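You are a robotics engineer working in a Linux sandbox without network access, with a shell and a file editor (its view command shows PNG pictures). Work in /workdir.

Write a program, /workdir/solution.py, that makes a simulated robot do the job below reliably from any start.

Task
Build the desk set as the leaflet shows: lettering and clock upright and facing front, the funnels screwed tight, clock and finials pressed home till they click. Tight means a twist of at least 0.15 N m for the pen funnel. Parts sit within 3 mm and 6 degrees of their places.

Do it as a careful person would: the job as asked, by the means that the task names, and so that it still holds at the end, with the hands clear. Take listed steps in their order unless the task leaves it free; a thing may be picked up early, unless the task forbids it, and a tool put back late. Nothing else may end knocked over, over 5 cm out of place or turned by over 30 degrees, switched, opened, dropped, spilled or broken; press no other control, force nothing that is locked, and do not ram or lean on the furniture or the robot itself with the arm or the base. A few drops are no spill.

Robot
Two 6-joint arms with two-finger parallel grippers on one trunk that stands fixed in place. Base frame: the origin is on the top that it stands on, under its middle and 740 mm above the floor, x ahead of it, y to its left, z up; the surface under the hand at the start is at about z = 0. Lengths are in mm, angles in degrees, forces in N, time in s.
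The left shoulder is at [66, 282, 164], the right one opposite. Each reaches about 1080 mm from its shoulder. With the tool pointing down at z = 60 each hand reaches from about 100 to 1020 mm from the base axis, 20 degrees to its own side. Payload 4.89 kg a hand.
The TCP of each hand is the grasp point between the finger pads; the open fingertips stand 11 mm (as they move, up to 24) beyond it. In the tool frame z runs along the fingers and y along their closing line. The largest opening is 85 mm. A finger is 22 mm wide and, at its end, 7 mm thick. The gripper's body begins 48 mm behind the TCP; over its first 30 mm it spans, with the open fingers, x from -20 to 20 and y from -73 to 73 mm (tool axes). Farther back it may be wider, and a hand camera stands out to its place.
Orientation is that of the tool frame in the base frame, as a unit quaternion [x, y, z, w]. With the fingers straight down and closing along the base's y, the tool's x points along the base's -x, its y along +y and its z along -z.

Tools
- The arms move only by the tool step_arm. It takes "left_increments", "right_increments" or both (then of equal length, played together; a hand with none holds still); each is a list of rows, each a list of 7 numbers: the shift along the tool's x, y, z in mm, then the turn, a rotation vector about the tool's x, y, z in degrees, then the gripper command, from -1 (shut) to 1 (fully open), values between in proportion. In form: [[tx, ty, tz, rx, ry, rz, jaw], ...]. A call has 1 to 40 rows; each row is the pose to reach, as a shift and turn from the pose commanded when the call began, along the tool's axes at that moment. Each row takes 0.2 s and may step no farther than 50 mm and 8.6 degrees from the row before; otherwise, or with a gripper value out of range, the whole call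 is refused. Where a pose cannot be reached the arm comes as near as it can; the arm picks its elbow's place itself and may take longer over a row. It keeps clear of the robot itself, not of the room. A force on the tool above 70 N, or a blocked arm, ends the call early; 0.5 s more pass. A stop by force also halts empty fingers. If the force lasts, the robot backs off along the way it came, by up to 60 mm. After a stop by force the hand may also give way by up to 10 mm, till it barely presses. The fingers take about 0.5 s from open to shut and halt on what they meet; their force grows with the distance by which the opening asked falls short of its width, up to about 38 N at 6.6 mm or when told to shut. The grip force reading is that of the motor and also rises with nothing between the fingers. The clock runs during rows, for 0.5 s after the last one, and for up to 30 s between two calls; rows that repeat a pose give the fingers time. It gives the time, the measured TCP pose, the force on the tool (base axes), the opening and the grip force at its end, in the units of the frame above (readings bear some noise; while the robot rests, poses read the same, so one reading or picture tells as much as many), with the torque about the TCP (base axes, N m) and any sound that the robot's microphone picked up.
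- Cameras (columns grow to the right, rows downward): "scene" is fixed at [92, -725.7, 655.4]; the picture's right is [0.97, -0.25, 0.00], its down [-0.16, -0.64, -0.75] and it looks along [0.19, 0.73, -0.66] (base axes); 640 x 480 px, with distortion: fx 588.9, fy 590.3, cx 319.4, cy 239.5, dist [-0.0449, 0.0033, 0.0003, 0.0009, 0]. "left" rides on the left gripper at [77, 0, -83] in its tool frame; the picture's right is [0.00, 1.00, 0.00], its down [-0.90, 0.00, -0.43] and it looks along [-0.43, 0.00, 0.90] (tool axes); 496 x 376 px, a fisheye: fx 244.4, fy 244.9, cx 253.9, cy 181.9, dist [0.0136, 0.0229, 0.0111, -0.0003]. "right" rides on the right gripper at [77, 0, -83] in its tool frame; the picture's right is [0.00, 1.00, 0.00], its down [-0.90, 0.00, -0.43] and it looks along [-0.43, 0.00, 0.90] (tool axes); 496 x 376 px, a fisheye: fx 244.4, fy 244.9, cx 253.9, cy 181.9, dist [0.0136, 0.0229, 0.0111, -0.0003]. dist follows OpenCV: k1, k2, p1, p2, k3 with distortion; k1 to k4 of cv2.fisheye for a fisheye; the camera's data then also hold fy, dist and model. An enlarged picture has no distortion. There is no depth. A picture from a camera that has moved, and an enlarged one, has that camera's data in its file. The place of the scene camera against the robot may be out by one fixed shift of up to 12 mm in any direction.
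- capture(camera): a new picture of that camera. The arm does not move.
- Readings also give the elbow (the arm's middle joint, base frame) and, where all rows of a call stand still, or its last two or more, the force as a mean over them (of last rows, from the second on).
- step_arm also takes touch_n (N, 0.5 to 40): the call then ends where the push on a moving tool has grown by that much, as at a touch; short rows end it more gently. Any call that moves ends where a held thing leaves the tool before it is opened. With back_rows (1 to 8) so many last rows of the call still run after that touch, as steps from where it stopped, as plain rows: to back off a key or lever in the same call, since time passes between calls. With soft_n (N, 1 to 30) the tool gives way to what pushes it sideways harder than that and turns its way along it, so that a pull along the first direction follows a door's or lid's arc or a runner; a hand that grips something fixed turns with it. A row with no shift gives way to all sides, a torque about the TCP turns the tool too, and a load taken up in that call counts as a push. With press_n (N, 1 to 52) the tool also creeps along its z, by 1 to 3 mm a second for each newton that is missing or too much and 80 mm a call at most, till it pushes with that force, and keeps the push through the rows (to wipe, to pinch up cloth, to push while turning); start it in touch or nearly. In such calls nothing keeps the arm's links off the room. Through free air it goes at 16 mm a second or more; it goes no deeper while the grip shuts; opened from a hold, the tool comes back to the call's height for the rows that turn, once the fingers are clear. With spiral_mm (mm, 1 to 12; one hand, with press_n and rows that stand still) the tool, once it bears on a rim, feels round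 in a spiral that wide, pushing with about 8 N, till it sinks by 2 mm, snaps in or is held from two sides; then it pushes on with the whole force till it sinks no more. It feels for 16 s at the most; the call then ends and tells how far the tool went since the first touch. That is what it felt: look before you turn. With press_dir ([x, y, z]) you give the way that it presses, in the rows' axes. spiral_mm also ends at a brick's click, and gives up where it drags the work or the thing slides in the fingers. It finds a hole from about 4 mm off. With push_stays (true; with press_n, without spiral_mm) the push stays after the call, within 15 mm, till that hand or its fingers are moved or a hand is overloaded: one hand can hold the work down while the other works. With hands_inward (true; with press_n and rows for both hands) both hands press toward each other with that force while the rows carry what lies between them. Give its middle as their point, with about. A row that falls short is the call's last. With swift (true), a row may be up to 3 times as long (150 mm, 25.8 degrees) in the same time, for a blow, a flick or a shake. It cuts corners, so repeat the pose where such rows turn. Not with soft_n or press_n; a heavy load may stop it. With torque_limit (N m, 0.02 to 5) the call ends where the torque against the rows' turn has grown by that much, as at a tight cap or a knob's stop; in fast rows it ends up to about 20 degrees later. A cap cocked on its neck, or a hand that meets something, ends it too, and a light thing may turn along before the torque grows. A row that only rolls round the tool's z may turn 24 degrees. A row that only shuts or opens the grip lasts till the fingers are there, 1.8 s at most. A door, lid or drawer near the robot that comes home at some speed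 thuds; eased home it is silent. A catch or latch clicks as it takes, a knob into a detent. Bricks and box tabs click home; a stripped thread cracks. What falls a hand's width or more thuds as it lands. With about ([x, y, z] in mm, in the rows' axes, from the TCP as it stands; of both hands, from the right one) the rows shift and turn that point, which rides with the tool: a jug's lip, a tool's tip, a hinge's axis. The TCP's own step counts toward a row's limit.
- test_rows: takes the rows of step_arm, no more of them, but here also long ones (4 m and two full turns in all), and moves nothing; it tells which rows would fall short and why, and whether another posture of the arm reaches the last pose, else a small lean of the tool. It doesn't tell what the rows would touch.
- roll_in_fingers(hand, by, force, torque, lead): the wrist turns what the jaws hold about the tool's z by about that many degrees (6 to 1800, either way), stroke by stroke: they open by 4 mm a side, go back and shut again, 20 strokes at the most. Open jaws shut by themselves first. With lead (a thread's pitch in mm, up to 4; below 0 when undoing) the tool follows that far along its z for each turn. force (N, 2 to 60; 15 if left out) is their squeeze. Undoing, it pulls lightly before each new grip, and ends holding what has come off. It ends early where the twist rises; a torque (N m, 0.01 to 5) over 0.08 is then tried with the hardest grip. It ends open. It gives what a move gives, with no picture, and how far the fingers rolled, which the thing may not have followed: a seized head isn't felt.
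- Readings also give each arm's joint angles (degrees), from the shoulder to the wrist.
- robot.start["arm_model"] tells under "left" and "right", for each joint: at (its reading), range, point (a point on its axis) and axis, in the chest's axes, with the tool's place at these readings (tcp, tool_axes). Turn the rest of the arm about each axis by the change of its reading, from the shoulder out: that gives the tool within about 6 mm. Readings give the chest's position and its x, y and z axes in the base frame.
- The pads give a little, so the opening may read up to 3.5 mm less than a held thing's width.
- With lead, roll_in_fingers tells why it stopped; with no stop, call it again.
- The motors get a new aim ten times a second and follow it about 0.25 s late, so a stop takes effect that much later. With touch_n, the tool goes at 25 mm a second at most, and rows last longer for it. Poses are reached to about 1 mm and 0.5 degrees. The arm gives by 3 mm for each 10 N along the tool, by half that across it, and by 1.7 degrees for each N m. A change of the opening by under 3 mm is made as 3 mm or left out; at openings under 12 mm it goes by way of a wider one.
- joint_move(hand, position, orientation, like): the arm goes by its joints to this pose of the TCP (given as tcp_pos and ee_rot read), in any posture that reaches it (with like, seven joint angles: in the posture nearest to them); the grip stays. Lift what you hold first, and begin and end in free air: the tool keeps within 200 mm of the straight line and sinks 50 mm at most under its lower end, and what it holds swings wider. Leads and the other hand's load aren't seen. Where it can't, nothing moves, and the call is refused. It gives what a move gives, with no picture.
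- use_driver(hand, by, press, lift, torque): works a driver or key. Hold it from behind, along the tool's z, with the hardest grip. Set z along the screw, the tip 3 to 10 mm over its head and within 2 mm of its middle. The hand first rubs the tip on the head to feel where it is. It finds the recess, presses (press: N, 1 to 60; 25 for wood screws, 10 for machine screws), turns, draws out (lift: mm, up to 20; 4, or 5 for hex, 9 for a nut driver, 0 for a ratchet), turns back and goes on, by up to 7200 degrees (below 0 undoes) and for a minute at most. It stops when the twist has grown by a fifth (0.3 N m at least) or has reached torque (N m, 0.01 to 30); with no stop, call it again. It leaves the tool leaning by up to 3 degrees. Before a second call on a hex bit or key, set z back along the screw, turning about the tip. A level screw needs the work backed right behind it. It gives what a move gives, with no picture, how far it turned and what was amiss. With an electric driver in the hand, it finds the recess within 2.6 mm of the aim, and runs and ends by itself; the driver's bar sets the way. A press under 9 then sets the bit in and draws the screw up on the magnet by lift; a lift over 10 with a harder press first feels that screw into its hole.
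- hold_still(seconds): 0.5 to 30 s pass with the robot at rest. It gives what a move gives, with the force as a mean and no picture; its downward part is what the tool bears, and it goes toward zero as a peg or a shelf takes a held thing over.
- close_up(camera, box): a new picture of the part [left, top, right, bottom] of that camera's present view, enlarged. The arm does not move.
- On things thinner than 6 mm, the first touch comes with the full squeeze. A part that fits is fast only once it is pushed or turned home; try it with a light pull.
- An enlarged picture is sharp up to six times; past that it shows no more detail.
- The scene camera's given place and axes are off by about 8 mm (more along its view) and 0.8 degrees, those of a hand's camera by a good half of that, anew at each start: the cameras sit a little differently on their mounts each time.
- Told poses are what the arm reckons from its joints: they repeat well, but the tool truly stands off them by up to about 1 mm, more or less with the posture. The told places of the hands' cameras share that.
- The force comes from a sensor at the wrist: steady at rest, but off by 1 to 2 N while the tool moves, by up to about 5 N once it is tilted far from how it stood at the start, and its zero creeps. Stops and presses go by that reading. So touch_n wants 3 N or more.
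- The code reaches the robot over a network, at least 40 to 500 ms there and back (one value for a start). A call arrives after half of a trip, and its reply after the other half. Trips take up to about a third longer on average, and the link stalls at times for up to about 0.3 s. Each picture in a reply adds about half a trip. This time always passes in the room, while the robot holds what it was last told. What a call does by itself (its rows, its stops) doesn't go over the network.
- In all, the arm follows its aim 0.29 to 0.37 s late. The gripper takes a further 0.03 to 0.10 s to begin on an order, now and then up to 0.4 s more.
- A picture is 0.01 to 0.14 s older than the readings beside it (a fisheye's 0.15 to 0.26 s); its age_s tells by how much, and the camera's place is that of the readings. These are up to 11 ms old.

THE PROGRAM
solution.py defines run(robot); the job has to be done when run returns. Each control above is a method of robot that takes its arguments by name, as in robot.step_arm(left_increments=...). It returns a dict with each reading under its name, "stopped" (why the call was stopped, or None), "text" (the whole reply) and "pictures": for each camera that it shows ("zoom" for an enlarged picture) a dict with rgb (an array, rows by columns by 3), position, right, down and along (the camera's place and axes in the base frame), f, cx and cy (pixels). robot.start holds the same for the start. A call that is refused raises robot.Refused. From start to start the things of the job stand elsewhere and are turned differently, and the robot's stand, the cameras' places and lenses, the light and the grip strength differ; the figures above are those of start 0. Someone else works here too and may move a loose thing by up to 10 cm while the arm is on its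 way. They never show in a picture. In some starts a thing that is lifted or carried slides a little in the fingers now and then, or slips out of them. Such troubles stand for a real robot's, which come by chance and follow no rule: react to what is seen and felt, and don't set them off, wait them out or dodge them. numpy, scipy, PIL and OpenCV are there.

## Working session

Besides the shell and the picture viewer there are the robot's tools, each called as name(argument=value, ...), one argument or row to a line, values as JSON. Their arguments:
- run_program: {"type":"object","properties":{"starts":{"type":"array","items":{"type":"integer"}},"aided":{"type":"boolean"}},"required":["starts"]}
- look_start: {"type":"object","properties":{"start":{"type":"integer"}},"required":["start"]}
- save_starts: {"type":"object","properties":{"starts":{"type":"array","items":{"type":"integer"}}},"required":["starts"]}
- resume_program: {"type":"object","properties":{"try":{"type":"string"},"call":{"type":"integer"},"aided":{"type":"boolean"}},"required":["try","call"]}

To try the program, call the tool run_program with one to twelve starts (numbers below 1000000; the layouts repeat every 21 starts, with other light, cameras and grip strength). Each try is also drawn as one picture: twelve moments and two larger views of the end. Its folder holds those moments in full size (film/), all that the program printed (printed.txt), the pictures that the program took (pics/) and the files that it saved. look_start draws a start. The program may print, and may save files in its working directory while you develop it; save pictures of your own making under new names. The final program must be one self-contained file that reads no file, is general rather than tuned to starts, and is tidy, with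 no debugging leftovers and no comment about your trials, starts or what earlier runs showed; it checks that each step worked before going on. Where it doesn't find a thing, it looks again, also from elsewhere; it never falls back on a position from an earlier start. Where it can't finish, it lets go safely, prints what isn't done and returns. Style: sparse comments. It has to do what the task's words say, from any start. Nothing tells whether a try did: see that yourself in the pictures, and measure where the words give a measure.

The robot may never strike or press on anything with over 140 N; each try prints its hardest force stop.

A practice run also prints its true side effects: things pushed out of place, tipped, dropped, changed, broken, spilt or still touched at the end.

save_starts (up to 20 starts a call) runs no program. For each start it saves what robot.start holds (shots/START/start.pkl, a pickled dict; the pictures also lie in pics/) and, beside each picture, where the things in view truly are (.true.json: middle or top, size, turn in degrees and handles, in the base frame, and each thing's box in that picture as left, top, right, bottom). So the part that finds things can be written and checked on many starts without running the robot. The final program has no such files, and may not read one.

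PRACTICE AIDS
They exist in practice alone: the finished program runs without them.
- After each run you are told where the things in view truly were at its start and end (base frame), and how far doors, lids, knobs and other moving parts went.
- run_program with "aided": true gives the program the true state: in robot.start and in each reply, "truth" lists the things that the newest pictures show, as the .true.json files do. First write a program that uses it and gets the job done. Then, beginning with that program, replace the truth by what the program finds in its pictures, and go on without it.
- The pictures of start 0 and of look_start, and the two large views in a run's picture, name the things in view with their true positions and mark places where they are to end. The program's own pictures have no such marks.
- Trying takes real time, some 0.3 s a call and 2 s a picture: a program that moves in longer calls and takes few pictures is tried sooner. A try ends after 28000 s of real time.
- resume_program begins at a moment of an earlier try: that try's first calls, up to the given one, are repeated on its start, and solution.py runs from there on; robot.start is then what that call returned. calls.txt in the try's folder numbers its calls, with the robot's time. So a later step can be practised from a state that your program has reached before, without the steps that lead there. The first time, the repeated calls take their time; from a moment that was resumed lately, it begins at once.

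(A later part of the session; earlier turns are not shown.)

```bash
cd /workdir && cat dev/p7_work.py | sed -n 1,440p
```

```text
# ---------------------------------------------------------------- looking round

SURVEY = [((440, 260, 340), 0), ((330, 40, 340), 0), ((190, 150, 340), 10)]
WIDER_SURVEY = [((480, 440, 380), 0), ((470, 60, 380), -10), ((300, 300, 360), 15), ((210, 40, 380), 25)]
TILES = [(20, 15, 220, 215), (153, 15, 353, 215), (285, 15, 485, 215)]
FINE = (3, 2, 1.2, 0.8, 0.6)


def extent(thing, margin, T=None):
    return apply(thing.T if T is None else T, cuboid(thing.kind.low - margin, thing.kind.high + margin))


def tour(cell, stops):
    views = []
    for hand, side in zip(cell.hands, (1, -1)):
        taken = []
        for (x, y, z), tilt in stops:
            try:
                cell.travel(hand, shift(x, side * y, z) @ turn(Y, tilt) @ DOWN, None if hand.held else OPEN)
            except Trouble:
                continue
            taken += [snap(hand, box=box) for box in TILES]
        if hand.white is None and taken:
            hand.white = table_colour(taken)
        views += taken
        for v in taken: keep(v, 'survey')  # dbg
    return views


def vantage(cell, hand, point, tool, aside, rise=60):
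    """Takes the hand, turned as near to this tool pose as it can be, to see the point from so far aside of straight on."""
    options = np.array(list(itertools.product((0, 35, 80, 130), (0, 25, -25, 55, -55, 90, -90, 135, -135, 180), (0, 20, -20))))
    poses = np.array([frame(point) @ turn(Z, yaw) @ frame(R=tool[:3, :3]) @ turn(Y, lean) @ shift(aside - 77, 0, -rise - more)
                      for more, yaw, lean in options])
    width, load = (hand.held.width, hand.held.beads()) if hand.held else (OPEN, None)
    slack = cell.space(hand).slack(poses, width, load)
    eyes = carried(poses, np.r_[hand.lens[:3, 3], 0][None])
    sight = block_gap(cell.body(66), eyes + np.linspace(0, 0.9, 8)[:, None] * (np.r_[point, 0] - eyes))
    order = np.argsort(np.abs(options) @ (1, 1, 6) + 6 * np.maximum(0, 14 - slack) + 15 * np.maximum(0, 22 - sight))
    for pose in poses[order][slack[order] > 6][:3]:
        try:
            return cell.travel(hand, pose, None if hand.held else OPEN)
        except Trouble:
            continue
    raise Trouble(f'the {hand.name} hand finds no place to look from')


def calibrate_lenses(cell):
    middle, area = apply(cell.base.T, (0, 0, TOP)), plate(0, 2, TOP, 64, 50)
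    for hand in cell.hands:
        facing = np.degrees(np.arctan2(*(middle - hand.arm.foot * hand.arm.mirror)[1::-1]))
        views, space = [], cell.space(hand)
        shots = [(-130, 0, 0), (-45, 0, 60), (45, 0, -60), (130, 0, 0), (0, 20, 0), (0, -15, 0),
                 (-85, 0, 0), (85, 0, 0), (0, 0, 0), (-40, -20, 0), (40, -20, 0), (180, 0, 0), (180, 20, 0)]
        for k, (yaw, tilt, side) in enumerate(shots):
            R = turn(Z, facing + yaw) @ turn(Y, tilt) @ DOWN
            ray = apply(R, (-0.15, side / 250, 1))
            pose = moved(R, middle + ray * 260 / ray[2] - apply(R, LENS[:3, 3]))
            if len(views) < 6 and space.slack(pose, OPEN) > 0:
                try:
                    cell.travel(hand, pose, OPEN)
                except Trouble:
                    continue
                views.append(snap(hand, apply(cell.base.T, area)))
        cell.base.T = calibrate(hand, cell.base, views)
        hand.calibrated = True
        log('lens', hand.name, len(views), untwist(inv(LENS) @ hand.lens), cell.base.T[:3, 3], yaw_of(cell.base.T))  # dbg


def move_base(cell, T):
    for thing in cell.things:
        if thing.seat is cell.base:
            thing.T = T @ inv(cell.base.T) @ thing.T
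    cell.base.T = T


def survey(cell, steps):
    """Finds the base, the stands and every part that is neither fitted nor held."""
    views = []
    for stops in SURVEY, WIDER_SURVEY:
        views += tour(cell, stops)
        T = find_base(views, cell.base)
        if T is None:
            continue
        cell.base = cell.base or Thing(BASE, T)
        move_base(cell, T)
        if not all(hand.calibrated for hand in cell.hands):
            cell.things = [cell.base]
            calibrate_lenses(cell)
        if stops is SURVEY:
            inspect(cell, steps)
        held = [hand.held.thing for hand in cell.hands if hand.held]
        seated = [t for t in cell.things if t.seat is cell.base and t.sunk > 0 and t not in cell.mirages]
        things = [cell.base, *held, *seated]
        wanted = without([place.kind for place in steps], things)
        for thing in find_stands(views, cell.things):
            if thing.kind.fixture or thing.kind in wanted and doubts(thing, cell.mirages) < 2:
                things.append(thing)
                wanted = without(wanted, [thing])
        leaflet = find_leaflet(views, cell.base) or next((t for t in cell.things if t.kind is LEAFLET), None)
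        things += [leaflet] if leaflet else []
        parts = find_parts(wanted, views, things, cell.mirages)
        cell.things, cell.fixed = things + parts, [] if leaflet else UNSEEN[1:]
        orient_board(cell.things)
        log('found', [(t.kind.name, *t.middle.round().astype(int).tolist()) for t in cell.things if not t.fitted], 'missing', [k.name for k in without(wanted, parts)])  # dbg
        if leaflet and not without(wanted, parts):
            return
    if not cell.base:
        raise Lost('the base is nowhere to be seen')


def without(kinds, things):
    """The kinds, less one for each of the things."""
    return list((Counter(kinds) - Counter(thing.kind for thing in things)).elements())


def leeway(thing, settled):
    if thing.sunk > thing.T[2, 3]:
        lean = 3 if thing.kind is PEN else 0.7
        return 2, 2, 0.4, lean, lean, 2
    return (2, 2, 0.4, 0.2, 0.2, 4) if settled else (3, 3, 2, 6, 6, 10)


def identify(thing, views, things):
    """Turns a part of symmetrical outline so that its marks match the views; returns whether that is certain."""
    kind = thing.kind
    if kind is CLOCK:
        def red(T):
            return max(sampled(v.mask(RED), v, T, [[(0, 13, 17), (-1, 15.5, 17), (1, 15.5, 17)]]).mean() for v in views)

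        thing.T = max((thing.T @ turn(Z, a) for a in range(0, 360, 3)), key=red)
        return red(thing.T) > 120
    if len(kind.twins) < 2:
        return True
    poses = [fit(Thing(kind, thing.T, thing.sunk), [v], (1, 1, 0.1, 0.1, 0.1, 1), things, FINE)[0] for v in views]
    scores = [sum(mark_seen(kind, T @ twin, v) for T, v in zip(poses, views)) for twin in kind.twins]
    scores[0] += 1.2 * thing.oriented
    log('  marks', np.round(scores, 2))  # dbg
    thing.T = thing.T @ kind.twins[int(np.argmax(scores))]
    second, best = sorted(scores)[-2:]
    return best - second > 1.0


def examine(cell, hand, thing, tool):
    """Looks closely at a loose part and corrects its pose; returns the views."""
    kind, others = thing.kind, [t for t in cell.things if t is not thing]
    top = np.r_[thing.middle[:2], extent(thing, 0)[:, 2].max()]
    yaw = yaw_of(thing.T) + 90 if kind is SIGN else np.degrees(np.arctan2(-tool[0, 1], tool[1, 1]))
    views = []

    def look(turned, aside):
        vantage(cell, hand, top, turn(Z, yaw + turned) @ DOWN, aside)
        views.append(snap(hand, extent(thing, 12)))
        keep(views[-1], f'{kind.name}', [thing])  # dbg

    def worth(guess):
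        guess.T, share = fit(guess, views, np.array(leeway(guess, False)) * (2, 2, 1, 1, 1, 1), others, (7, 5) + FINE)
        level = thing.sunk < 0 or abs(guess.T[2, 3] - thing.T[2, 3]) < 2.5
        return level * share * (1 if kind is SIGN else min(1, 0.3 + agreement(guess, views))), guess

    look(0, 0)
    look(0, 77)
    guesses = [worth(Thing(kind, thing.T, thing.sunk))]
    if thing.sunk < 0 and (guesses[0][0] < 0.7 or kind is not CASE and abs(thing.T[2, 2]) < 0.95):
        found = sorted(candidates(kind, views, others), key=lambda c: -c[0])[:3]
        guesses += [worth(guess) for _, guess in found if np.linalg.norm(guess.middle - thing.middle) < 25]
    score, guess = max(guesses, key=lambda g: g[0])
    log('  examined', kind.name, hand.name, [round(g[0], 2) for g in guesses], guess.middle - thing.middle)  # dbg
    if score < 0.4:
        cell.mirages.append(thing)
        raise Lost(f'the {kind.name} is not where it was')
    thing.T, thing.oriented = guess.T, thing.oriented and guess is guesses[0][1]
    for turned in (180, 90, 270, None):
        thing.oriented = identify(thing, views, others)
        if thing.oriented or turned is None or kind in (PILLAR, CASE, CLOCK) and thing.T[2, 2] < 0.5:
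            break
        look(turned, 100)
    thing.settled = thing.sunk < 0 and settle(thing, others)
    thing.T, share = fit(thing, views, leeway(thing, thing.settled), others, FINE)
    log('  at', thing.middle, 'axis', thing.T[:3, 2], 'yaw %.1f' % yaw_of(thing.T), 'share %.2f' % share, thing.settled)  # dbg
    return views


# ---------------------------------------------------------------- taking and putting

CLICK, PITCH, TIGHT = 'snap', 1.0, 0.25
HOME, ASKEW, GONE, UNCLEAR = range(4)


def feel(hand, goal, touch=6.0, pace=2.0, fast=0.0):
    """Goes straight to the goal, the first mm of it faster, and stops at a touch; returns how much of the way is left."""
    way = goal[:3, 3] - hand.T[:3, 3]
    fast = np.clip(fast, 0, np.linalg.norm(way) - pace)
    middle = moved(goal, unit(way) * fast - way)
    why = hand.play((line(hand.T, middle, 5.0, 2) if fast > 0 else []) + line(middle, goal, pace, 2), touch_n=touch)
    left = (goal[:3, 3] - hand.T[:3, 3]) @ unit(way)
    log('  feel', why, 'left %.2f' % left, 'off', untwist(inv(goal) @ hand.T), 'F', hand.read('force'), hand.sounds)  # dbg
    return left


def let_go(hand, width, back=RETREAT):
    if hand.held:
        thing = hand.held.thing
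        thing.T, thing.holder, hand.held = hand.T @ hand.held.pose, None, None
    hand.jaws(min(width, OPEN))
    hand.move(hand.T @ shift(z=-back), step=15)


def between_fingers(kind, grip):
    """How far the part reaches into the gripper, from the fingertips."""
    points = apply(inv(grip.tool), kind.points)
    return tip(grip.width) - min(points[np.abs(points[:, 0]) < 30, 2], default=0)


def take(cell, move, thing, views):
    hand, grip, kind = move.hand, move.grip, thing.kind
    inside = between_fingers(kind, grip)
    back = max(inside + 15, 40)
    cell.tried.append((hand, grip))
    cell.travel(hand, thing.T @ grip.tool @ shift(z=-back), grip.width + move.spare, [thing.T @ grip.tool])
    views = views + [snap(hand, extent(thing, 6))]
    keep(views[-1], f'{kind.name} pre', [thing])  # dbg
    if fit(thing, views[-1:], leeway(thing, thing.settled), cell.things, FINE)[1] < (0.2 if kind is SIGN else 0.35):
        raise Lost(f'the {kind.name} has moved')
    before = thing.T  # dbg
    thing.T, share = fit(thing, views, leeway(thing, thing.settled), cell.things, FINE)
    log('  pre-grasp', untwist(inv(before) @ thing.T), 'share %.2f' % share)  # dbg
    goal, lift = thing.T @ grip.tool, way_out(thing)
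    cramped = cell.space(hand, [thing]).slack(shifted(goal[None], np.outer((0.5, 1), lift)), grip.width).min() < 2
    outs = [lift] if thing.seat else [lift, 3 * Z - np.linalg.norm(lift) * goal[:3, 2]][int(cramped):]
    out = next((out for out in outs if hand.reaches(goal, moved(goal, out))), None)
    if out is None:
        raise Trouble(f'the {hand.name} arm can\'t take the {kind.name} that way')
    hand.move(goal @ shift(z=-inside - 4), step=15)
    if feel(hand, goal, fast=inside - 2) > 1.5:
        hand.move(goal @ shift(z=-back), step=15)
        raise Trouble(f'a finger met something at the {kind.name}')
    width = hand.jaws(0)
    log('  width', width, hand.read('grasp_force'), 'F', hand.read('force'))  # dbg
    pose = squared(inv(hand.T) @ thing.T, grip)
    closed = max(grip.width - 4.5, EMPTY) < width < grip.width + 2.5
    if not closed or hand.move(moved(hand.T, out), step=5, touch_n=9) or hand.width < EMPTY:
        log('  not taken', hand.reply['stopped'], hand.width)  # dbg
        let_go(hand, grip.width + move.spare, back)
        raise Trouble(f'the {kind.name} did not come with the fingers')
    hand.held, thing.holder = Load(thing, pose, grip.width, grip.point), hand
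    thing.sunk, thing.seat = -50.0, None


def squared(pose, grip):
    """The part's pose in the hand once the pads have centred it and turned it parallel to them."""
    error = untwist(pose @ grip.tool)
    return twist(error * [1, 0, 1, 0, 1, 0]) @ inv(grip.tool)


def check_load(hand, view):
    """Corrects the pose of the held part. Only if that fits clearly better is it taken to have slid down or swung."""
    load, kind = hand.held, hand.held.thing.kind
    thing, across, before = load.thing, view.tool[:3, 1], view.tool @ load.pose
    pads = frame(apply(before, load.point))
    downs = [unit(v - across * (v @ across)) for v in (-Z, view.tool[:3, :3] @ load.down)]

    def found(handicap, spread, down=view.tool[:3, 2], slide=0, swing=0, reaches=FINE):
        thing.T = moved(pads @ turn(across, swing) @ inv(pads) @ before, slide * down)
        axes = np.c_[np.cross(across, down), across, down]
        thing.T, share = fit(thing, [view], spread, (), reaches, axes)
        if kind is CLOCK and identify(thing, [view], ()):
            thing.T, share = fit(thing, [view], (0.2, 0.2, 0.2, 0.2, 0.2, 8), (), FINE, thing.T[:3, :3])
        way = axes.T @ (apply(thing.T, load.point) - pads[:3, 3]) / spread[:3]
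        return share - handicap - 0.005 * (way[0] ** 2 + (way[2] ** 2 if way[2] < 0 or not slide else 0)), thing.T

    fits = [found(0, (0.4, 0.2, 0.3, 0.1, 0.1, 0.1))]
    for down in downs[:1 + (angle_between(*downs) > 15)]:
        starts = (2, 0), (1, 6), (1, -6), (6, 0), (11, 0), (17, 0), (24, 0)
        fits += [found(0.1, (0.4 + slide / 8, 0.2, 3, 0.5, 3, 0.5), down, slide, swing) for slide, swing in starts]
    if max(share for share, _ in fits) < 0.55:
        swings = 0, 20, -20, 45, -45, 90, -90, 125, -125
        fits += [found(0.15 + abs(a) / 1000, (3, 0.6, 9, 1.5, 9, 1.5), downs[0], 0, a, WIDE + FINE) for a in swings]
    share, T = max(fits, key=lambda f: f[0])
    log('  load', np.r_[view.tool[:3, :3].T @ (apply(T, load.point) - pads[:3, 3]), rotvec(inv(view.tool) @ T @ inv(load.pose))], 'shares', np.array([fits[0][0], max(f[0] for f in fits[1:]), len(fits)]), hand.width)  # dbg
    load.unsure = share < 0.25
    thing.T = before if load.unsure else T
    load.pose = inv(view.tool) @ thing.T
    if load.unsure or np.linalg.norm(apply(T, kind.points) - apply(before, kind.points), axis=1).max() > 5:
        raise Trouble(f'the {kind.name} slid in the fingers')


def corner_errors(hand, pose, rays):
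    return np.cross(apply(pose, sign_end(pose)) - hand.lens[:3, 3], rays)[:, 1]


def centre_sign(hand, view):
    """Corrects the held sign's pose across its faces."""
    sign = Thing(SIGN, view.tool @ hand.held.pose)
    T, share = fit(sign, [view], (0.004, 0.3, 0.004, 0.001, 0.001, 0.001), (), FINE, view.tool[:3, :3])
    hand.held.pose = inv(view.tool) @ T
    return share


def check_sign(hand, view, hang=0.0):
    """Corrects the held sign's pose by the corners under the camera. How much farther it hangs can't be seen edge-on."""
    load = hand.held
    before = moved(load.pose, hang * Z)
    foot = frame(apply(before, apply(inv(before), (0, 0, 0)) * X))

    def posed(swing, slide):
        return foot @ turn(Y, swing) @ inv(foot) @ before @ shift(slide)

    for _ in range(2):
        centre_sign(hand, view)
        rays = corner_rays(view, load.pose)
        spread = (9, 9) if np.abs(corner_errors(hand, before, rays)).max() > 0.9 else (0.25, 0.5)
        x = least_squares(lambda x: np.r_[corner_errors(hand, posed(*x), rays) / (0.3, 0.2), x / spread], (0.0, 0.0)).x
        load.pose = moved(posed(*x), Y * (load.pose - before)[1, 3])
    load.unsure = centre_sign(hand, view) < 0.4 or abs(x[0]) > 16
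    log('  sign load', corner_errors(hand, before, rays), 'swing, slide', x, 'share %.2f' % centre_sign(hand, view))  # dbg
    if load.unsure:
        load.pose = before
        raise Trouble('the sign has swung in the fingers')


def lay_down(cell, move, thing):
    hand, pose = move.hand, move.rest @ move.lean
    goal = pose @ inv(hand.held.pose)
    cell.travel(hand, moved(goal, STANDOFF * Z), None, [goal])
    view = snap(hand, np.vstack([extent(thing, 8, hand.T @ hand.held.pose), extent(thing, 0, pose)]))
    check_load(hand, view)
    keep(view, f'{thing.kind.name} lay', [thing])  # dbg
    goal = pose @ inv(hand.held.pose)
    hand.move(moved(goal, 8 * Z), step=10)
    feel(hand, moved(goal, -0.6 * Z), 4.0)
    let_go(hand, move.grip.width + RELEASE)
    thing.laid.append(move.rest)
    thing.T = thing.T @ inv(move.lean)
    thing.T = moved(thing.T, Z * (move.rest[2, 3] - thing.T[2, 3]))


def make_room(cell):
    """Where the arms would be in each other's way at the clock, drags the base a little; returns whether it did."""
    busy = any(hand.held for hand in cell.hands) or any(t.seat is cell.base and t.sunk > 0 for t in cell.things)
    hand, tools = (None, None) if busy or roomy(cell, cell.base.T, 33) else next(drags(cell), (None, None))
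    if hand is None:
        return False
    cell.travel(hand, moved(tools[0], 40 * Z), SOCKET_WIDTH, tools[[0, -1]])
    known = cell.base.T
    refit_base(cell, [snap(hand, extent(cell.base, 0))])
    tools = cell.base.T @ inv(known) @ tools
    hand.move(moved(tools[0], 10 * Z), step=10)
    if feel(hand, tools[0]) < 2:
        why = hand.play([*tools[1:], tools[-2]], touch_n=30)
        log('  dragged', why, hand.read('force'), hand.read('wrist_torque'))  # dbg
    cell.base.T = hand.T @ inv(tools[0]) @ cell.base.T
    hand.move(moved(hand.T, 40 * Z), step=8)
    return True


def refit_base(cell, views):
    """Corrects the base's pose by the last of the views; the earlier ones move with it."""
    scope = 1 if len(views) == 1 else 0.4
    T, share = fit(cell.base, views[-1:], (2 * scope, 2 * scope, 0.4, 0.05, 0.05, 0.7 * scope), cell.things, (5,) + FINE)
    log('  base', untwist(inv(cell.base.T) @ T), 'share %.2f' % share)  # dbg
    T = upright(T[:3, 3], yaw_of(T))
    for view in views[:-1]:
        view.tool = T @ inv(cell.base.T) @ view.tool
    move_base(cell, T)
    return share


def refit_seat(cell, place, views):
    """Corrects the pose of the base and of the parts that the next one goes into."""
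    shares = [refit_base(cell, views)]
    for host in place.hosts:
        host.thing.T = cell.base.T @ host.pose
        host.thing.T, share = fit(host.thing, views, (0.3, 0.3, 0.2, 1, 1, 1), cell.things, FINE)
        log('  host', untwist(inv(cell.base.T @ host.pose) @ host.thing.T), 'share %.2f' % share)  # dbg
        shares.append(share)
    if max(shares[len(views) > 1:] or shares) < 0.35:
        raise Lost(f'the seat of the {place.kind.name} is not where it was')


def bring(cell, move, thing, place):
    """Carries the part to just before its place and measures both; returns the tool pose that seats it, and the way in."""
    hand, way = move.hand, cell.base.T[:3, :3] @ place.way

    def seated():
        return place.goal(cell.base) @ move.spin @ inv(hand.held.pose)

    mouth = place.goal(cell.base)[:3, 3] - place.depth * way
    area = mouth + cuboid(*np.outer((-1, 1), (thing.kind.radius * 0.6 + 14,) * 2 + (12,)))
    area = np.vstack([area] + [extent(host.thing, 3) for host in place.hosts])
    bottom = apply(hand.held.pose, thing.kind.points)[:, 2].max()
    vantage(cell, hand, mouth, seated(), 5, bottom + 35)
    views = [snap(hand, area)]
    if thing.kind is CLOCK:
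        check_load(hand, snap(hand, extent(thing, 8, hand.T @ hand.held.pose)))
    keep(views[-1], f'{thing.kind.name} seat', cell.things)  # dbg
    refit_seat(cell, place, views)
    cell.travel(hand, moved(seated(), -way * place.standoff), None, [seated()])
    views.append(snap(hand, np.vstack([area, extent(thing, 5, hand.T @ hand.held.pose)])))
    (check_sign if thing.kind is SIGN else check_load)(hand, views[-1])
    refit_seat(cell, place, views)
    keep(views[-1], f'{thing.kind.name} near', cell.things)  # dbg
    if not hand.reaches(moved(seated(), 2 * way)):
        raise Trouble(f'the {hand.name} arm can\'t fit the {thing.kind.name} that way')
    return seated(), way, views


def short_of(hand, goal, way):
    return (goal[:3, 3] - hand.T[:3, 3]) @ way


def approach(hand, place, goal, way):
    """Brings the part to 2 mm before its mouth; returns the push that the sensor reads there in free air."""
    for gap in (6, 2):
        why = hand.move(moved(goal, -way * (place.depth + gap)), step=8)
        log('  above', untwist(inv(moved(goal, -way * (place.depth + gap))) @ hand.T))  # dbg
        if why:
            raise Trouble(f'the hand was stopped before the seat: {why}')
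    return -hand.read('force') @ way


def push(hand, way, newtons, rows=8, **options):
    return hand.play([hand.T] * rows, press_n=float(max(newtons, 1)), press_dir=(way @ hand.T[:3, :3]).tolist(), **options)


def slide_in(hand, place, goal, way, catch=0.0):
    """Lets the part slide under a light push that gives way sideways, till it is so near its seat or stuck."""
    tare, before, searched = approach(hand, place, goal, way), np.inf, False
    while (left := short_of(hand, goal, way)) > catch + 1.5:
        if left < before - 1:
            why = push(hand, way, tare + 9, int(7 + left / 3), soft_n=1)
        elif left > max(place.depth - 2.5, catch + 2) and not searched:
            why, searched = push(hand, way, tare + 9, spiral_mm=3), True
        else:
            break
        before = left
        log('  slid', why, searched, 'short %.2f' % short_of(hand, goal, way), untwist(inv(goal) @ hand.T), 'F', hand.read('force'), hand.sounds)  # dbg
    if left > catch + max(3, 0.4 * place.depth):
```

```bash
cd /workdir && cat dev/p7_work.py | sed -n 441,860p
```

```text
        raise Trouble(f'the {place.kind.name} does not go in')
    return tare


def together(cell, shifts):
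    """Shifts both hands at once, slowly; returns whether both got there."""
    n, rows = int(max(map(np.linalg.norm, shifts.values())) / 0.6) + 1, {}
    for hand, v in shifts.items():
        rows.update(hand.rows([moved(hand.T, v * min(k / n, 1)) for k in range(1, n + 3)], hand.asked))
    reply = cell.robot.step_arm(**rows)
    return not any([hand.note(reply) for hand in shifts])


def press_clock(cell, hand, place, goal, way):
    """The other hand backs the case while this one presses the clock till it clicks."""
    helper, known = cell.other(hand), len(hand.refused)

    def backs(pose):
        try:
            return cell.drive(helper, moved(pose, 3 * way + 30 * Z), 0) and not helper.move(moved(pose, 3 * way), step=6, touch_n=5) \
                and helper.reaches(moved(pose, -3 * way)) and hand.reaches(moved(goal, 5 * way))
        except Trouble:
            return False

    prop = next((pose for _, pose in props(cell, hand, place.hosts[0].thing, [goal])[0][:12] if backs(pose)), None)
    del hand.refused[known:]
    try:
        if prop is None:
            raise Trouble('the other hand does not get behind the clock case')
        tare = approach(hand, place, goal, way)
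        hand.play(line(hand.T, moved(goal, -0.5 * way), 1.0), soft_n=1, touch_n=8)
        log('  entered', 'short %.2f' % short_of(hand, goal, way), -hand.read('force') @ way - tare)  # dbg
        if short_of(hand, goal, way) > 3.5:
            raise Trouble('the clock does not go in')
        helper.move(moved(prop, -3 * way), step=0.8, touch_n=4)
        strokes = 0
        while CLICK not in hand.sounds and strokes < 12 and -hand.read('force') @ way < tare + 36:
            strokes += 1
            if not together(cell, {hand: 1.5 * way, helper: -1.2 * way}) or short_of(hand, goal, way) > 5:
                break
            log('  squeeze', 'short %.2f' % short_of(hand, goal, way), -hand.read('force') @ way - tare, helper.read('force') @ way, hand.sounds)  # dbg
        while (pushes := np.array([-hand.read('force') @ way - tare, helper.read('force') @ way])).min() > 4.5 and strokes:
            strokes -= 1
            together(cell, {hand: -0.3 * pushes.min() * way, helper: 0.3 * pushes.min() * way})
            log('  eased', 'short %.2f' % short_of(hand, goal, way), -hand.read('force') @ way - tare, helper.read('force') @ way)  # dbg
    finally:
        helper.play([moved(helper.T, 4 * way), moved(helper.T, 5 * way + 15 * Z), moved(helper.T, 5 * way + 45 * Z)])
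    if CLICK not in hand.sounds:
        raise Trouble('the clock did not click')


def press_finial(hand, place, goal, way):
    why = push(hand, way, slide_in(hand, place, goal, way, 1.5) + 22)
    log('  press', why, untwist(inv(goal) @ hand.T), hand.read('force'), hand.sounds)  # dbg


def press_ball(hand, top):
    """A finial that slid in the fingers instead of clicking is pressed on its ball with the shut fingertips."""
    width, goal = hand.asked, frame(top, hand.T[:3, :3]) @ shift(z=-tip(0))
    hand.move(moved(goal, 12 * Z), step=10)
    hand.jaws(0)
    tare = hand.read('force')[2]
    if feel(hand, moved(goal, -2 * Z), 4.0, 1.0, 6) > 1:
        why = push(hand, -Z, tare + 32)
        log('  ball', why, untwist(inv(goal) @ hand.T), hand.read('force'), hand.sounds)  # dbg
    hand.move(moved(goal, 12 * Z), step=5)
    hand.jaws(width)
    if CLICK not in hand.sounds:
        raise Trouble('the finial did not click')


def screw_funnel(hand, place, goal, way):
    slide_in(hand, place, goal, way, 5)
    grasp = hand.width

    def roll(by, **options):
        why = hand.note(hand.robot.roll_in_fingers(hand=hand.name, by=by, force=30, lead=np.sign(by) * PITCH, **options))
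        log('  roll', why, untwist(inv(goal) @ hand.T), hand.width)  # dbg
        return why or ''

    why = next(filter(None, (roll(1800, torque=TIGHT) for _ in range(4))), '')
    if 'twist' not in why or short_of(hand, goal, way) > 3:
        any(roll(-1800) or hand.width < grasp + 2 for _ in range(3))
        hand.jaws(0)
        raise Trouble('the funnel did not come tight on its seat')


def gauge_sign(cell, hand, place):
    """How much farther than thought the sign hangs out of the fingers, found by setting it down on a pillar's pin."""
    load, level = hand.held, place.goal(cell.base)[:3, :3]
    under_pads = apply(inv(load.pose), (0, 0, 0)) * X
    goals = [frame(apply(host.thing.T, PILLAR.high * Z), level) @ frame(-under_pads) @ inv(load.pose) for host in place.hosts]
    goal = max(goals, key=lambda goal: cell.space(hand, as_it_is=True).slack(goal, 2))
    if hand.move(moved(goal, 22 * Z), step=15):
        raise Trouble('the hand does not get over the pillar')
    hang = feel(hand, moved(goal, -16 * Z), 3.5, 0.8) - 15.5
    hand.move(moved(hand.T, 12 * Z))
    log('  gauge', hang)  # dbg
    if hang < -14.5:
        raise Trouble('the sign does not meet the pin')
    return hang


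def slot_sign(cell, hand, place, views):
    """The slots have no lead-in, so the corner under the camera goes in first, then the other, each lined up by eye."""
    load, sign = hand.held, hand.held.thing
    near = int(np.sign(load.pose[0, 0]))
    area = np.vstack([extent(host.thing, 2) for host in place.hosts])

    def mouths(end):
        middle = place.goal(cell.base) @ shift(z=place.depth)
        return middle @ shift(apply(inv(middle) @ place.hosts[end > 0].thing.T, (5, 0, 52))[0] - end * 41)

    def aim(end, lean, reach, height, aside=0.0):
        near_corner = shift(near * reach, aside * (end == near), height) @ turn(Z, end * aside / 1.48 * (end != near))
        return mouths(end) @ near_corner @ turn(Y, near * lean) @ shift(-near * 42.5) @ inv(load.pose)

    def corner(end):
        return apply(inv(mouths(end)) @ hand.T @ load.pose, (end * 42.5, 0, 0))

    def line_up(end, pose, aside):
        for _ in range(3):
            goal = aim(end, *pose, aside)
            hand.play([moved(goal, 3 * Z), moved(goal, 1.5 * Z), goal])
            view = snap(hand, np.vstack([area, extent(sign, 3, hand.T @ load.pose)]))
            if end == near:
                centre_sign(hand, view)
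                log('  upper', corner_errors(hand, load.pose, corner_rays(view, load.pose)))  # dbg
                if abs(corner_errors(hand, load.pose, corner_rays(view, load.pose))[0]) > 1:
                    raise Trouble('the sign slid in the fingers')
            refit_seat(cell, place, views + [view])
            keep(view, 'sign corner', cell.things)  # dbg
            log('  corner', end, aside, corner(end))  # dbg
            if abs(corner(end)[1] - aside) < 0.25 and corner(end)[2] < 4:
                break

    def dips(end):
        depth, hinge = corner(end)[2] + 3.5, hand.T @ load.pose @ shift(near * 42.5)
        goal = moved(hand.T, -depth * Z) if end == near else hinge @ turn(Y, -near * depth / 1.48) @ inv(hinge) @ hand.T
        why = hand.play(line(hand.T, goal, 0.5, 0.3), touch_n=3)
        log('  dip', why and why[:18], corner(end), hand.read('force'), hand.read('wrist_torque'))  # dbg
        return not why or corner(end)[2] < -1.8

    check_sign(hand, views[-1], gauge_sign(cell, hand, place))
    hand.move(aim(near, 9.5, 41, 14), step=15)
    for end, pose in (near, (9.5, 41, 2)), (-near, (5, 42.9, -5.4)):
        for aside in 0, 0.55, -0.55, 0, 1.1, -1.1, 1.6, -1.6:
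            line_up(end, pose, aside)
            if dips(end):
                break
        else:
            raise Trouble('the sign does not find its slots')
        if end == near:
            hand.move(aim(end, 9.5, 41.3, -5.4))
    goal = aim(-near, 0, 42.8, -place.depth)
    hand.move(moved(goal, (place.depth - 11) * Z), step=2, touch_n=4)
    all(hand.play(line(hand.T, goal, 2.0), soft_n=1, touch_n=5) and short_of(hand, goal, -Z) > 3 for _ in range(3))
    log('  down', untwist(inv(goal) @ hand.T), hand.read('force'))  # dbg
    if short_of(hand, goal, -Z) > 12:
        raise Trouble('the sign does not go down')


def judge(cell, place, view):
    """What the view tells of the part in its place; where it shows the part, the part's pose is set."""
    thing, goal = place.thing, place.goal(cell.base)
    if thing.kind is SIGN and abs(unit(view.camera[:3, 3] - thing.middle) @ goal[:3, 1]) < 0.25:
        return UNCLEAR
    before, thing.T = thing.T, goal
    keep(view, f'{thing.kind.name} done', cell.things)  # dbg
    T, share = fit(thing, [view], (0.5, 0.5, 1.5, 1.5, 1.5, 2), cell.things, FINE)
    pivot = frame(thing.pivot)
    for lean in (0, 8, -8) if thing.kind in (CASE, CASED_CLOCK) else (0,):
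        thing.T = goal @ pivot @ turn(X, lean) @ inv(pivot)
        far, far_share = fit(thing, [view], (1, 1, 5, 4, 4, 2), cell.things, WIDE[2:] + FINE)
        if far_share > max(share + 0.15, 0.55) and angle_between(far[:3, 2], goal[:3, 2]) < 18:
            T, share = far, far_share
    thing.T, off = goal, untwist(inv(goal @ pivot) @ T @ pivot)
    colour = cover(view, thing, goal, backdrop(view, thing, cell.things))
    log('  verify', thing.kind.name, off, 'share %.2f' % share, 'cover', colour and round(colour, 2))  # dbg
    if share < 0.4:
        thing.T = before
        return GONE if colour is not None and colour < 0.2 else UNCLEAR
    thing.T = T
    degrees = {PEN: 8, CASED_CLOCK: 2.6}.get(thing.kind, 5)
    return HOME if np.linalg.norm(off[:3]) < 2.8 and np.linalg.norm(off[3:]) < degrees else ASKEW


def verify(cell, hand, place, view=None, free=True):
    """Looks at the part in its place, from more sides if need be; two looks must speak against it.

    A part that is gone is forgotten. One that sits askew counts as loose again if it is free to be lifted.
    """
    thing, looks = place.thing, [judge(cell, place, view)] if view else []
    for turned in 90, 20, 160:
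        if HOME in looks:
            break
        try:
            vantage(cell, hand, thing.middle, cell.base.T @ turn(Z, turned) @ DOWN, 110, 70)
        except Trouble:
            continue
        view = snap(hand, extent(thing, 30))
        refit_base(cell, [view])
        looks.append(judge(cell, place, view))
    against = [look for look in looks if look in (ASKEW, GONE)]
    verdict = HOME if HOME in looks else min(against) if len(against) > 1 else UNCLEAR
    thing.fitted = verdict != GONE and not (verdict == ASKEW and free)
    if not thing.fitted:
        place.thing = None
    elif verdict == ASKEW:
        print(f'The {thing.kind.name} looks askew, but can no longer be moved.')
    if verdict == GONE:
        cell.things.remove(thing)
    elif thing.fitted and verdict != HOME:
        thing.T = place.goal(cell.base)
    return verdict


def onlooker(cell):
    return min(cell.hands, key=lambda hand: (bool(hand.held), hand.arm.mirror[1] * cell.base.T[1, 3]))


def inspect(cell, steps):
    """Looks over the parts that were fitted; returns whether they all still are."""
    hand, fitted = onlooker(cell), [place for place in steps if place.thing]
    if fitted:
        vantage(cell, hand, apply(cell.base.T, (0, 0, 50)), cell.base.T @ turn(Z, 90) @ DOWN, 90, 190)
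        view = snap(hand, np.vstack([extent(place.thing, 15) for place in fitted]))
        refit_base(cell, [view])
    for place in fitted:
        if all(host.thing for host in place.hosts):
            verify(cell, hand, place, view, free=place.kind in (CASE, CASED_CLOCK, PEN))
        else:
            cell.things.remove(place.thing)
            place.thing = None
    return all(place.thing for place in fitted)


def find_seated(cell, place):
    """A part that is nowhere else to be seen may have slid into its place. If it has yet to be made fast, it stays loose."""
    thing = place.thing = Thing(place.kind, place.goal(cell.base), place.sunk, cell.base)
    cell.things.append(thing)
    if verify(cell, onlooker(cell), place, free=place.kind is not CLOCK) in (GONE, UNCLEAR):
        place.thing, cell.things = None, [t for t in cell.things if t is not thing]
        raise Lost(f'no {place.kind.name} is to be seen')
    if place.kind in (FINIAL, FUNNEL):
        place.thing, thing.fitted = None, False


def unite(cell, steps):
    """Once the clock has clicked in, it and its case are one part."""
    case, clock = steps[0], steps.pop(1)
    cell.things.remove(clock.thing)
    case.kind = case.thing.kind = CASED_CLOCK
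    verify(cell, onlooker(cell), case)


def fit_part(cell, move, thing, place):
    hand, kind = move.hand, thing.kind
    goal, way, views = bring(cell, move, thing, place)
    hand.sounds = ''
    try:
        if kind is SIGN:
            slot_sign(cell, hand, place, views)
        elif kind is CLOCK:
            press_clock(cell, hand, place, goal, way)
        else:
            {FINIAL: press_finial, FUNNEL: screw_funnel}.get(kind, slide_in)(hand, place, goal, way)
    except Trouble:
        if CLICK not in hand.sounds or kind not in (CLOCK, FINIAL):
            if hand.move(moved(hand.T, -way * (place.standoff - short_of(hand, goal, way))), step=5, touch_n=9):
                let_go(hand, move.grip.width + kind.release)
                raise Lost(f'the {kind.name} is stuck')
            raise
    let_go(hand, move.grip.width + kind.release, max(RETREAT, between_fingers(kind, move.grip) * (kind is PEN) + 8))
    thing.sunk, thing.seat = place.sunk, cell.base
    if kind is FINIAL and CLICK not in hand.sounds:
        thing.T[2, 3] = place.goal(cell.base)[2, 3]
        press_ball(hand, apply(thing.T, FINIAL.high * Z))
    thing.fitted, place.thing = True, thing
    verdict = verify(cell, hand, place, snap(hand, extent(thing, 10)), free=kind not in (CLOCK, FINIAL, FUNNEL))
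    if not thing.fitted:
        raise (Lost if verdict == GONE else Trouble)(f'the {kind.name} is not in its place')
    for hand in cell.hands:
        hand.refused.clear()


# ---------------------------------------------------------------- the job

CARRIES, TROUBLES = 80, 25
TROUBLES = 8  # dbg


def choose(cell, place):
    """Picks the handiest loose part for the place and looks at it; returns it, the move and the views."""
    (_, move), thing = min(((plan(cell, t, place), t) for t in cell.loose(place.kind)), key=lambda p: p[0][0])
    views = []
    for _ in range(2):
        hand = move.hand if move else cell.hands[int(thing.middle[1] < 0)]
        if views and views[0].hand is hand:
            break
        views = examine(cell, hand, thing, thing.T @ move.grip.tool if move else DOWN)
        cost, move = plan(cell, thing, place, prefer=hand)
    while not move and cell.daring < 18:
        cell.daring += 6
        cost, move = plan(cell, thing, place)
    if not move:
        cell.daring = 0
        raise Lost(f'there is no way to take the {thing.kind.name}')
    log(place.kind.name, move.hand.name, 'cost %.0f' % cost, 'tilt %.0f' % angle_between(-move.grip.tool[:3, 2], Z), 'to', 'place' if move.rest is None else move.rest[:3, 3])  # dbg
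    return thing, move, views


def put_aside(cell, hand):
    """Lowers whatever the hand holds to a bare spot on the table and lets go."""
    thing = hand.held.thing
    for spot in free_spots(cell, thing):
        R = frame(R=hand.T[:3, :3])
        low = moved(R, spot - Z * min(apply(R @ hand.held.pose, thing.kind.points)[:, 2].min(), -30))
        try:
            cell.travel(hand, moved(low, 50 * Z))
        except Trouble:
            continue
        hand.move(moved(low, -30 * Z), step=4, touch_n=4)
        let_go(hand, hand.width + 16, 50)
        break


def carry(cell, place):
    """One carry of a part, to its place or to where it can be taken better."""
    hand = next((hand for hand in cell.hands if hand.held), None)
    if hand:
        thing = hand.held.thing
        thing.T = hand.T @ hand.held.pose
        move = None if hand.held.unsure or thing.kind is not place.kind else plan(cell, thing, place)[1]
        if not move:
            put_aside(cell, hand)
            raise Lost(f'the {thing.kind.name} had to be put down')
    else:
        thing, move, views = choose(cell, place)
        take(cell, move, thing, views)
    mark(cell, STEPS, 'held ' + thing.kind.name)  # dbg
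    if STOP == thing.kind.name: raise SystemExit  # dbg
    if move.rest is None:
        move.hand.held.attempts += 1
        fit_part(cell, move, thing, place)
        cell.tried.clear()
    else:
        lay_down(cell, move, thing)
        del cell.tried[len(cell.tried) - (hand is None):]
    cell.daring = 0


def dropped(cell):
    """Forgets loads that are gone; returns whether there was one."""
    gone = False
    for hand in cell.hands:
        load, hand.held = hand.held, None
        if load and hand.jaws(0) < EMPTY:
            load.thing.holder, gone = None, True
        else:
            hand.held = load
    return gone


def build(cell, steps):
    """Works through the steps, looking round afresh whenever something is amiss; returns whether all is done."""
    unsure, troubles = True, 0
    if RESUME: unsure = False  # dbg
    for _ in range(CARRIES):
        try:
            if unsure:
                survey(cell, steps)
                if make_room(cell):
                    continue
            unsure = False
            if steps[1].kind is CLOCK and steps[1].thing:
                unite(cell, steps)
                unsure = not steps[0].thing
                continue
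            place = next((place for place in steps if not place.thing), None)
            if SKIP: place = next((place for place in steps if not place.thing and place.kind.name not in SKIP), None) or exit()  # dbg
            if not place:
                if inspect(cell, steps):
                    return True
                raise Lost('a part is no longer in its place')
            mark(cell, steps, place.kind.name)  # dbg
            (carry if cell.loose(place.kind) else find_seated)(cell, place)
        except Trouble as trouble:
            print(f'Trying again: {trouble}.')
            troubles += 1
            unsure = dropped(cell) or unsure or isinstance(trouble, Lost)
            if troubles > TROUBLES:
                break
    return False


def run(robot):
    robot = Counted(robot)  # dbg
    cell, steps = Cell(robot), places()
    globals()["STEPS"] = steps  # dbg
    if RESUME: more = restore(cell, steps)  # dbg
    if RESUME and 'experiment' in globals(): return experiment(cell, steps, more)  # dbg
    for hand in cell.hands:
        if RESUME: break  # dbg
        hand.move(moved(hand.T, Z * max(0, 340 - hand.T[2, 3])))
    done = build(cell, steps)
    for hand in cell.hands:
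        try:
            if hand.held:
                put_aside(cell, hand)
            if hand.T[2, 3] < 260:
                any(cell.drive(hand, hand.arm.pose(q)) for q in PARKS)
        except Trouble as trouble:
            print(f'The {hand.name} hand could not withdraw: {trouble}.')
    left = [place.kind.name for place in steps if not place.thing] or ['the last check']
    print('The desk set is built.' if done else f'Not done: {", ".join(left)}.')
```

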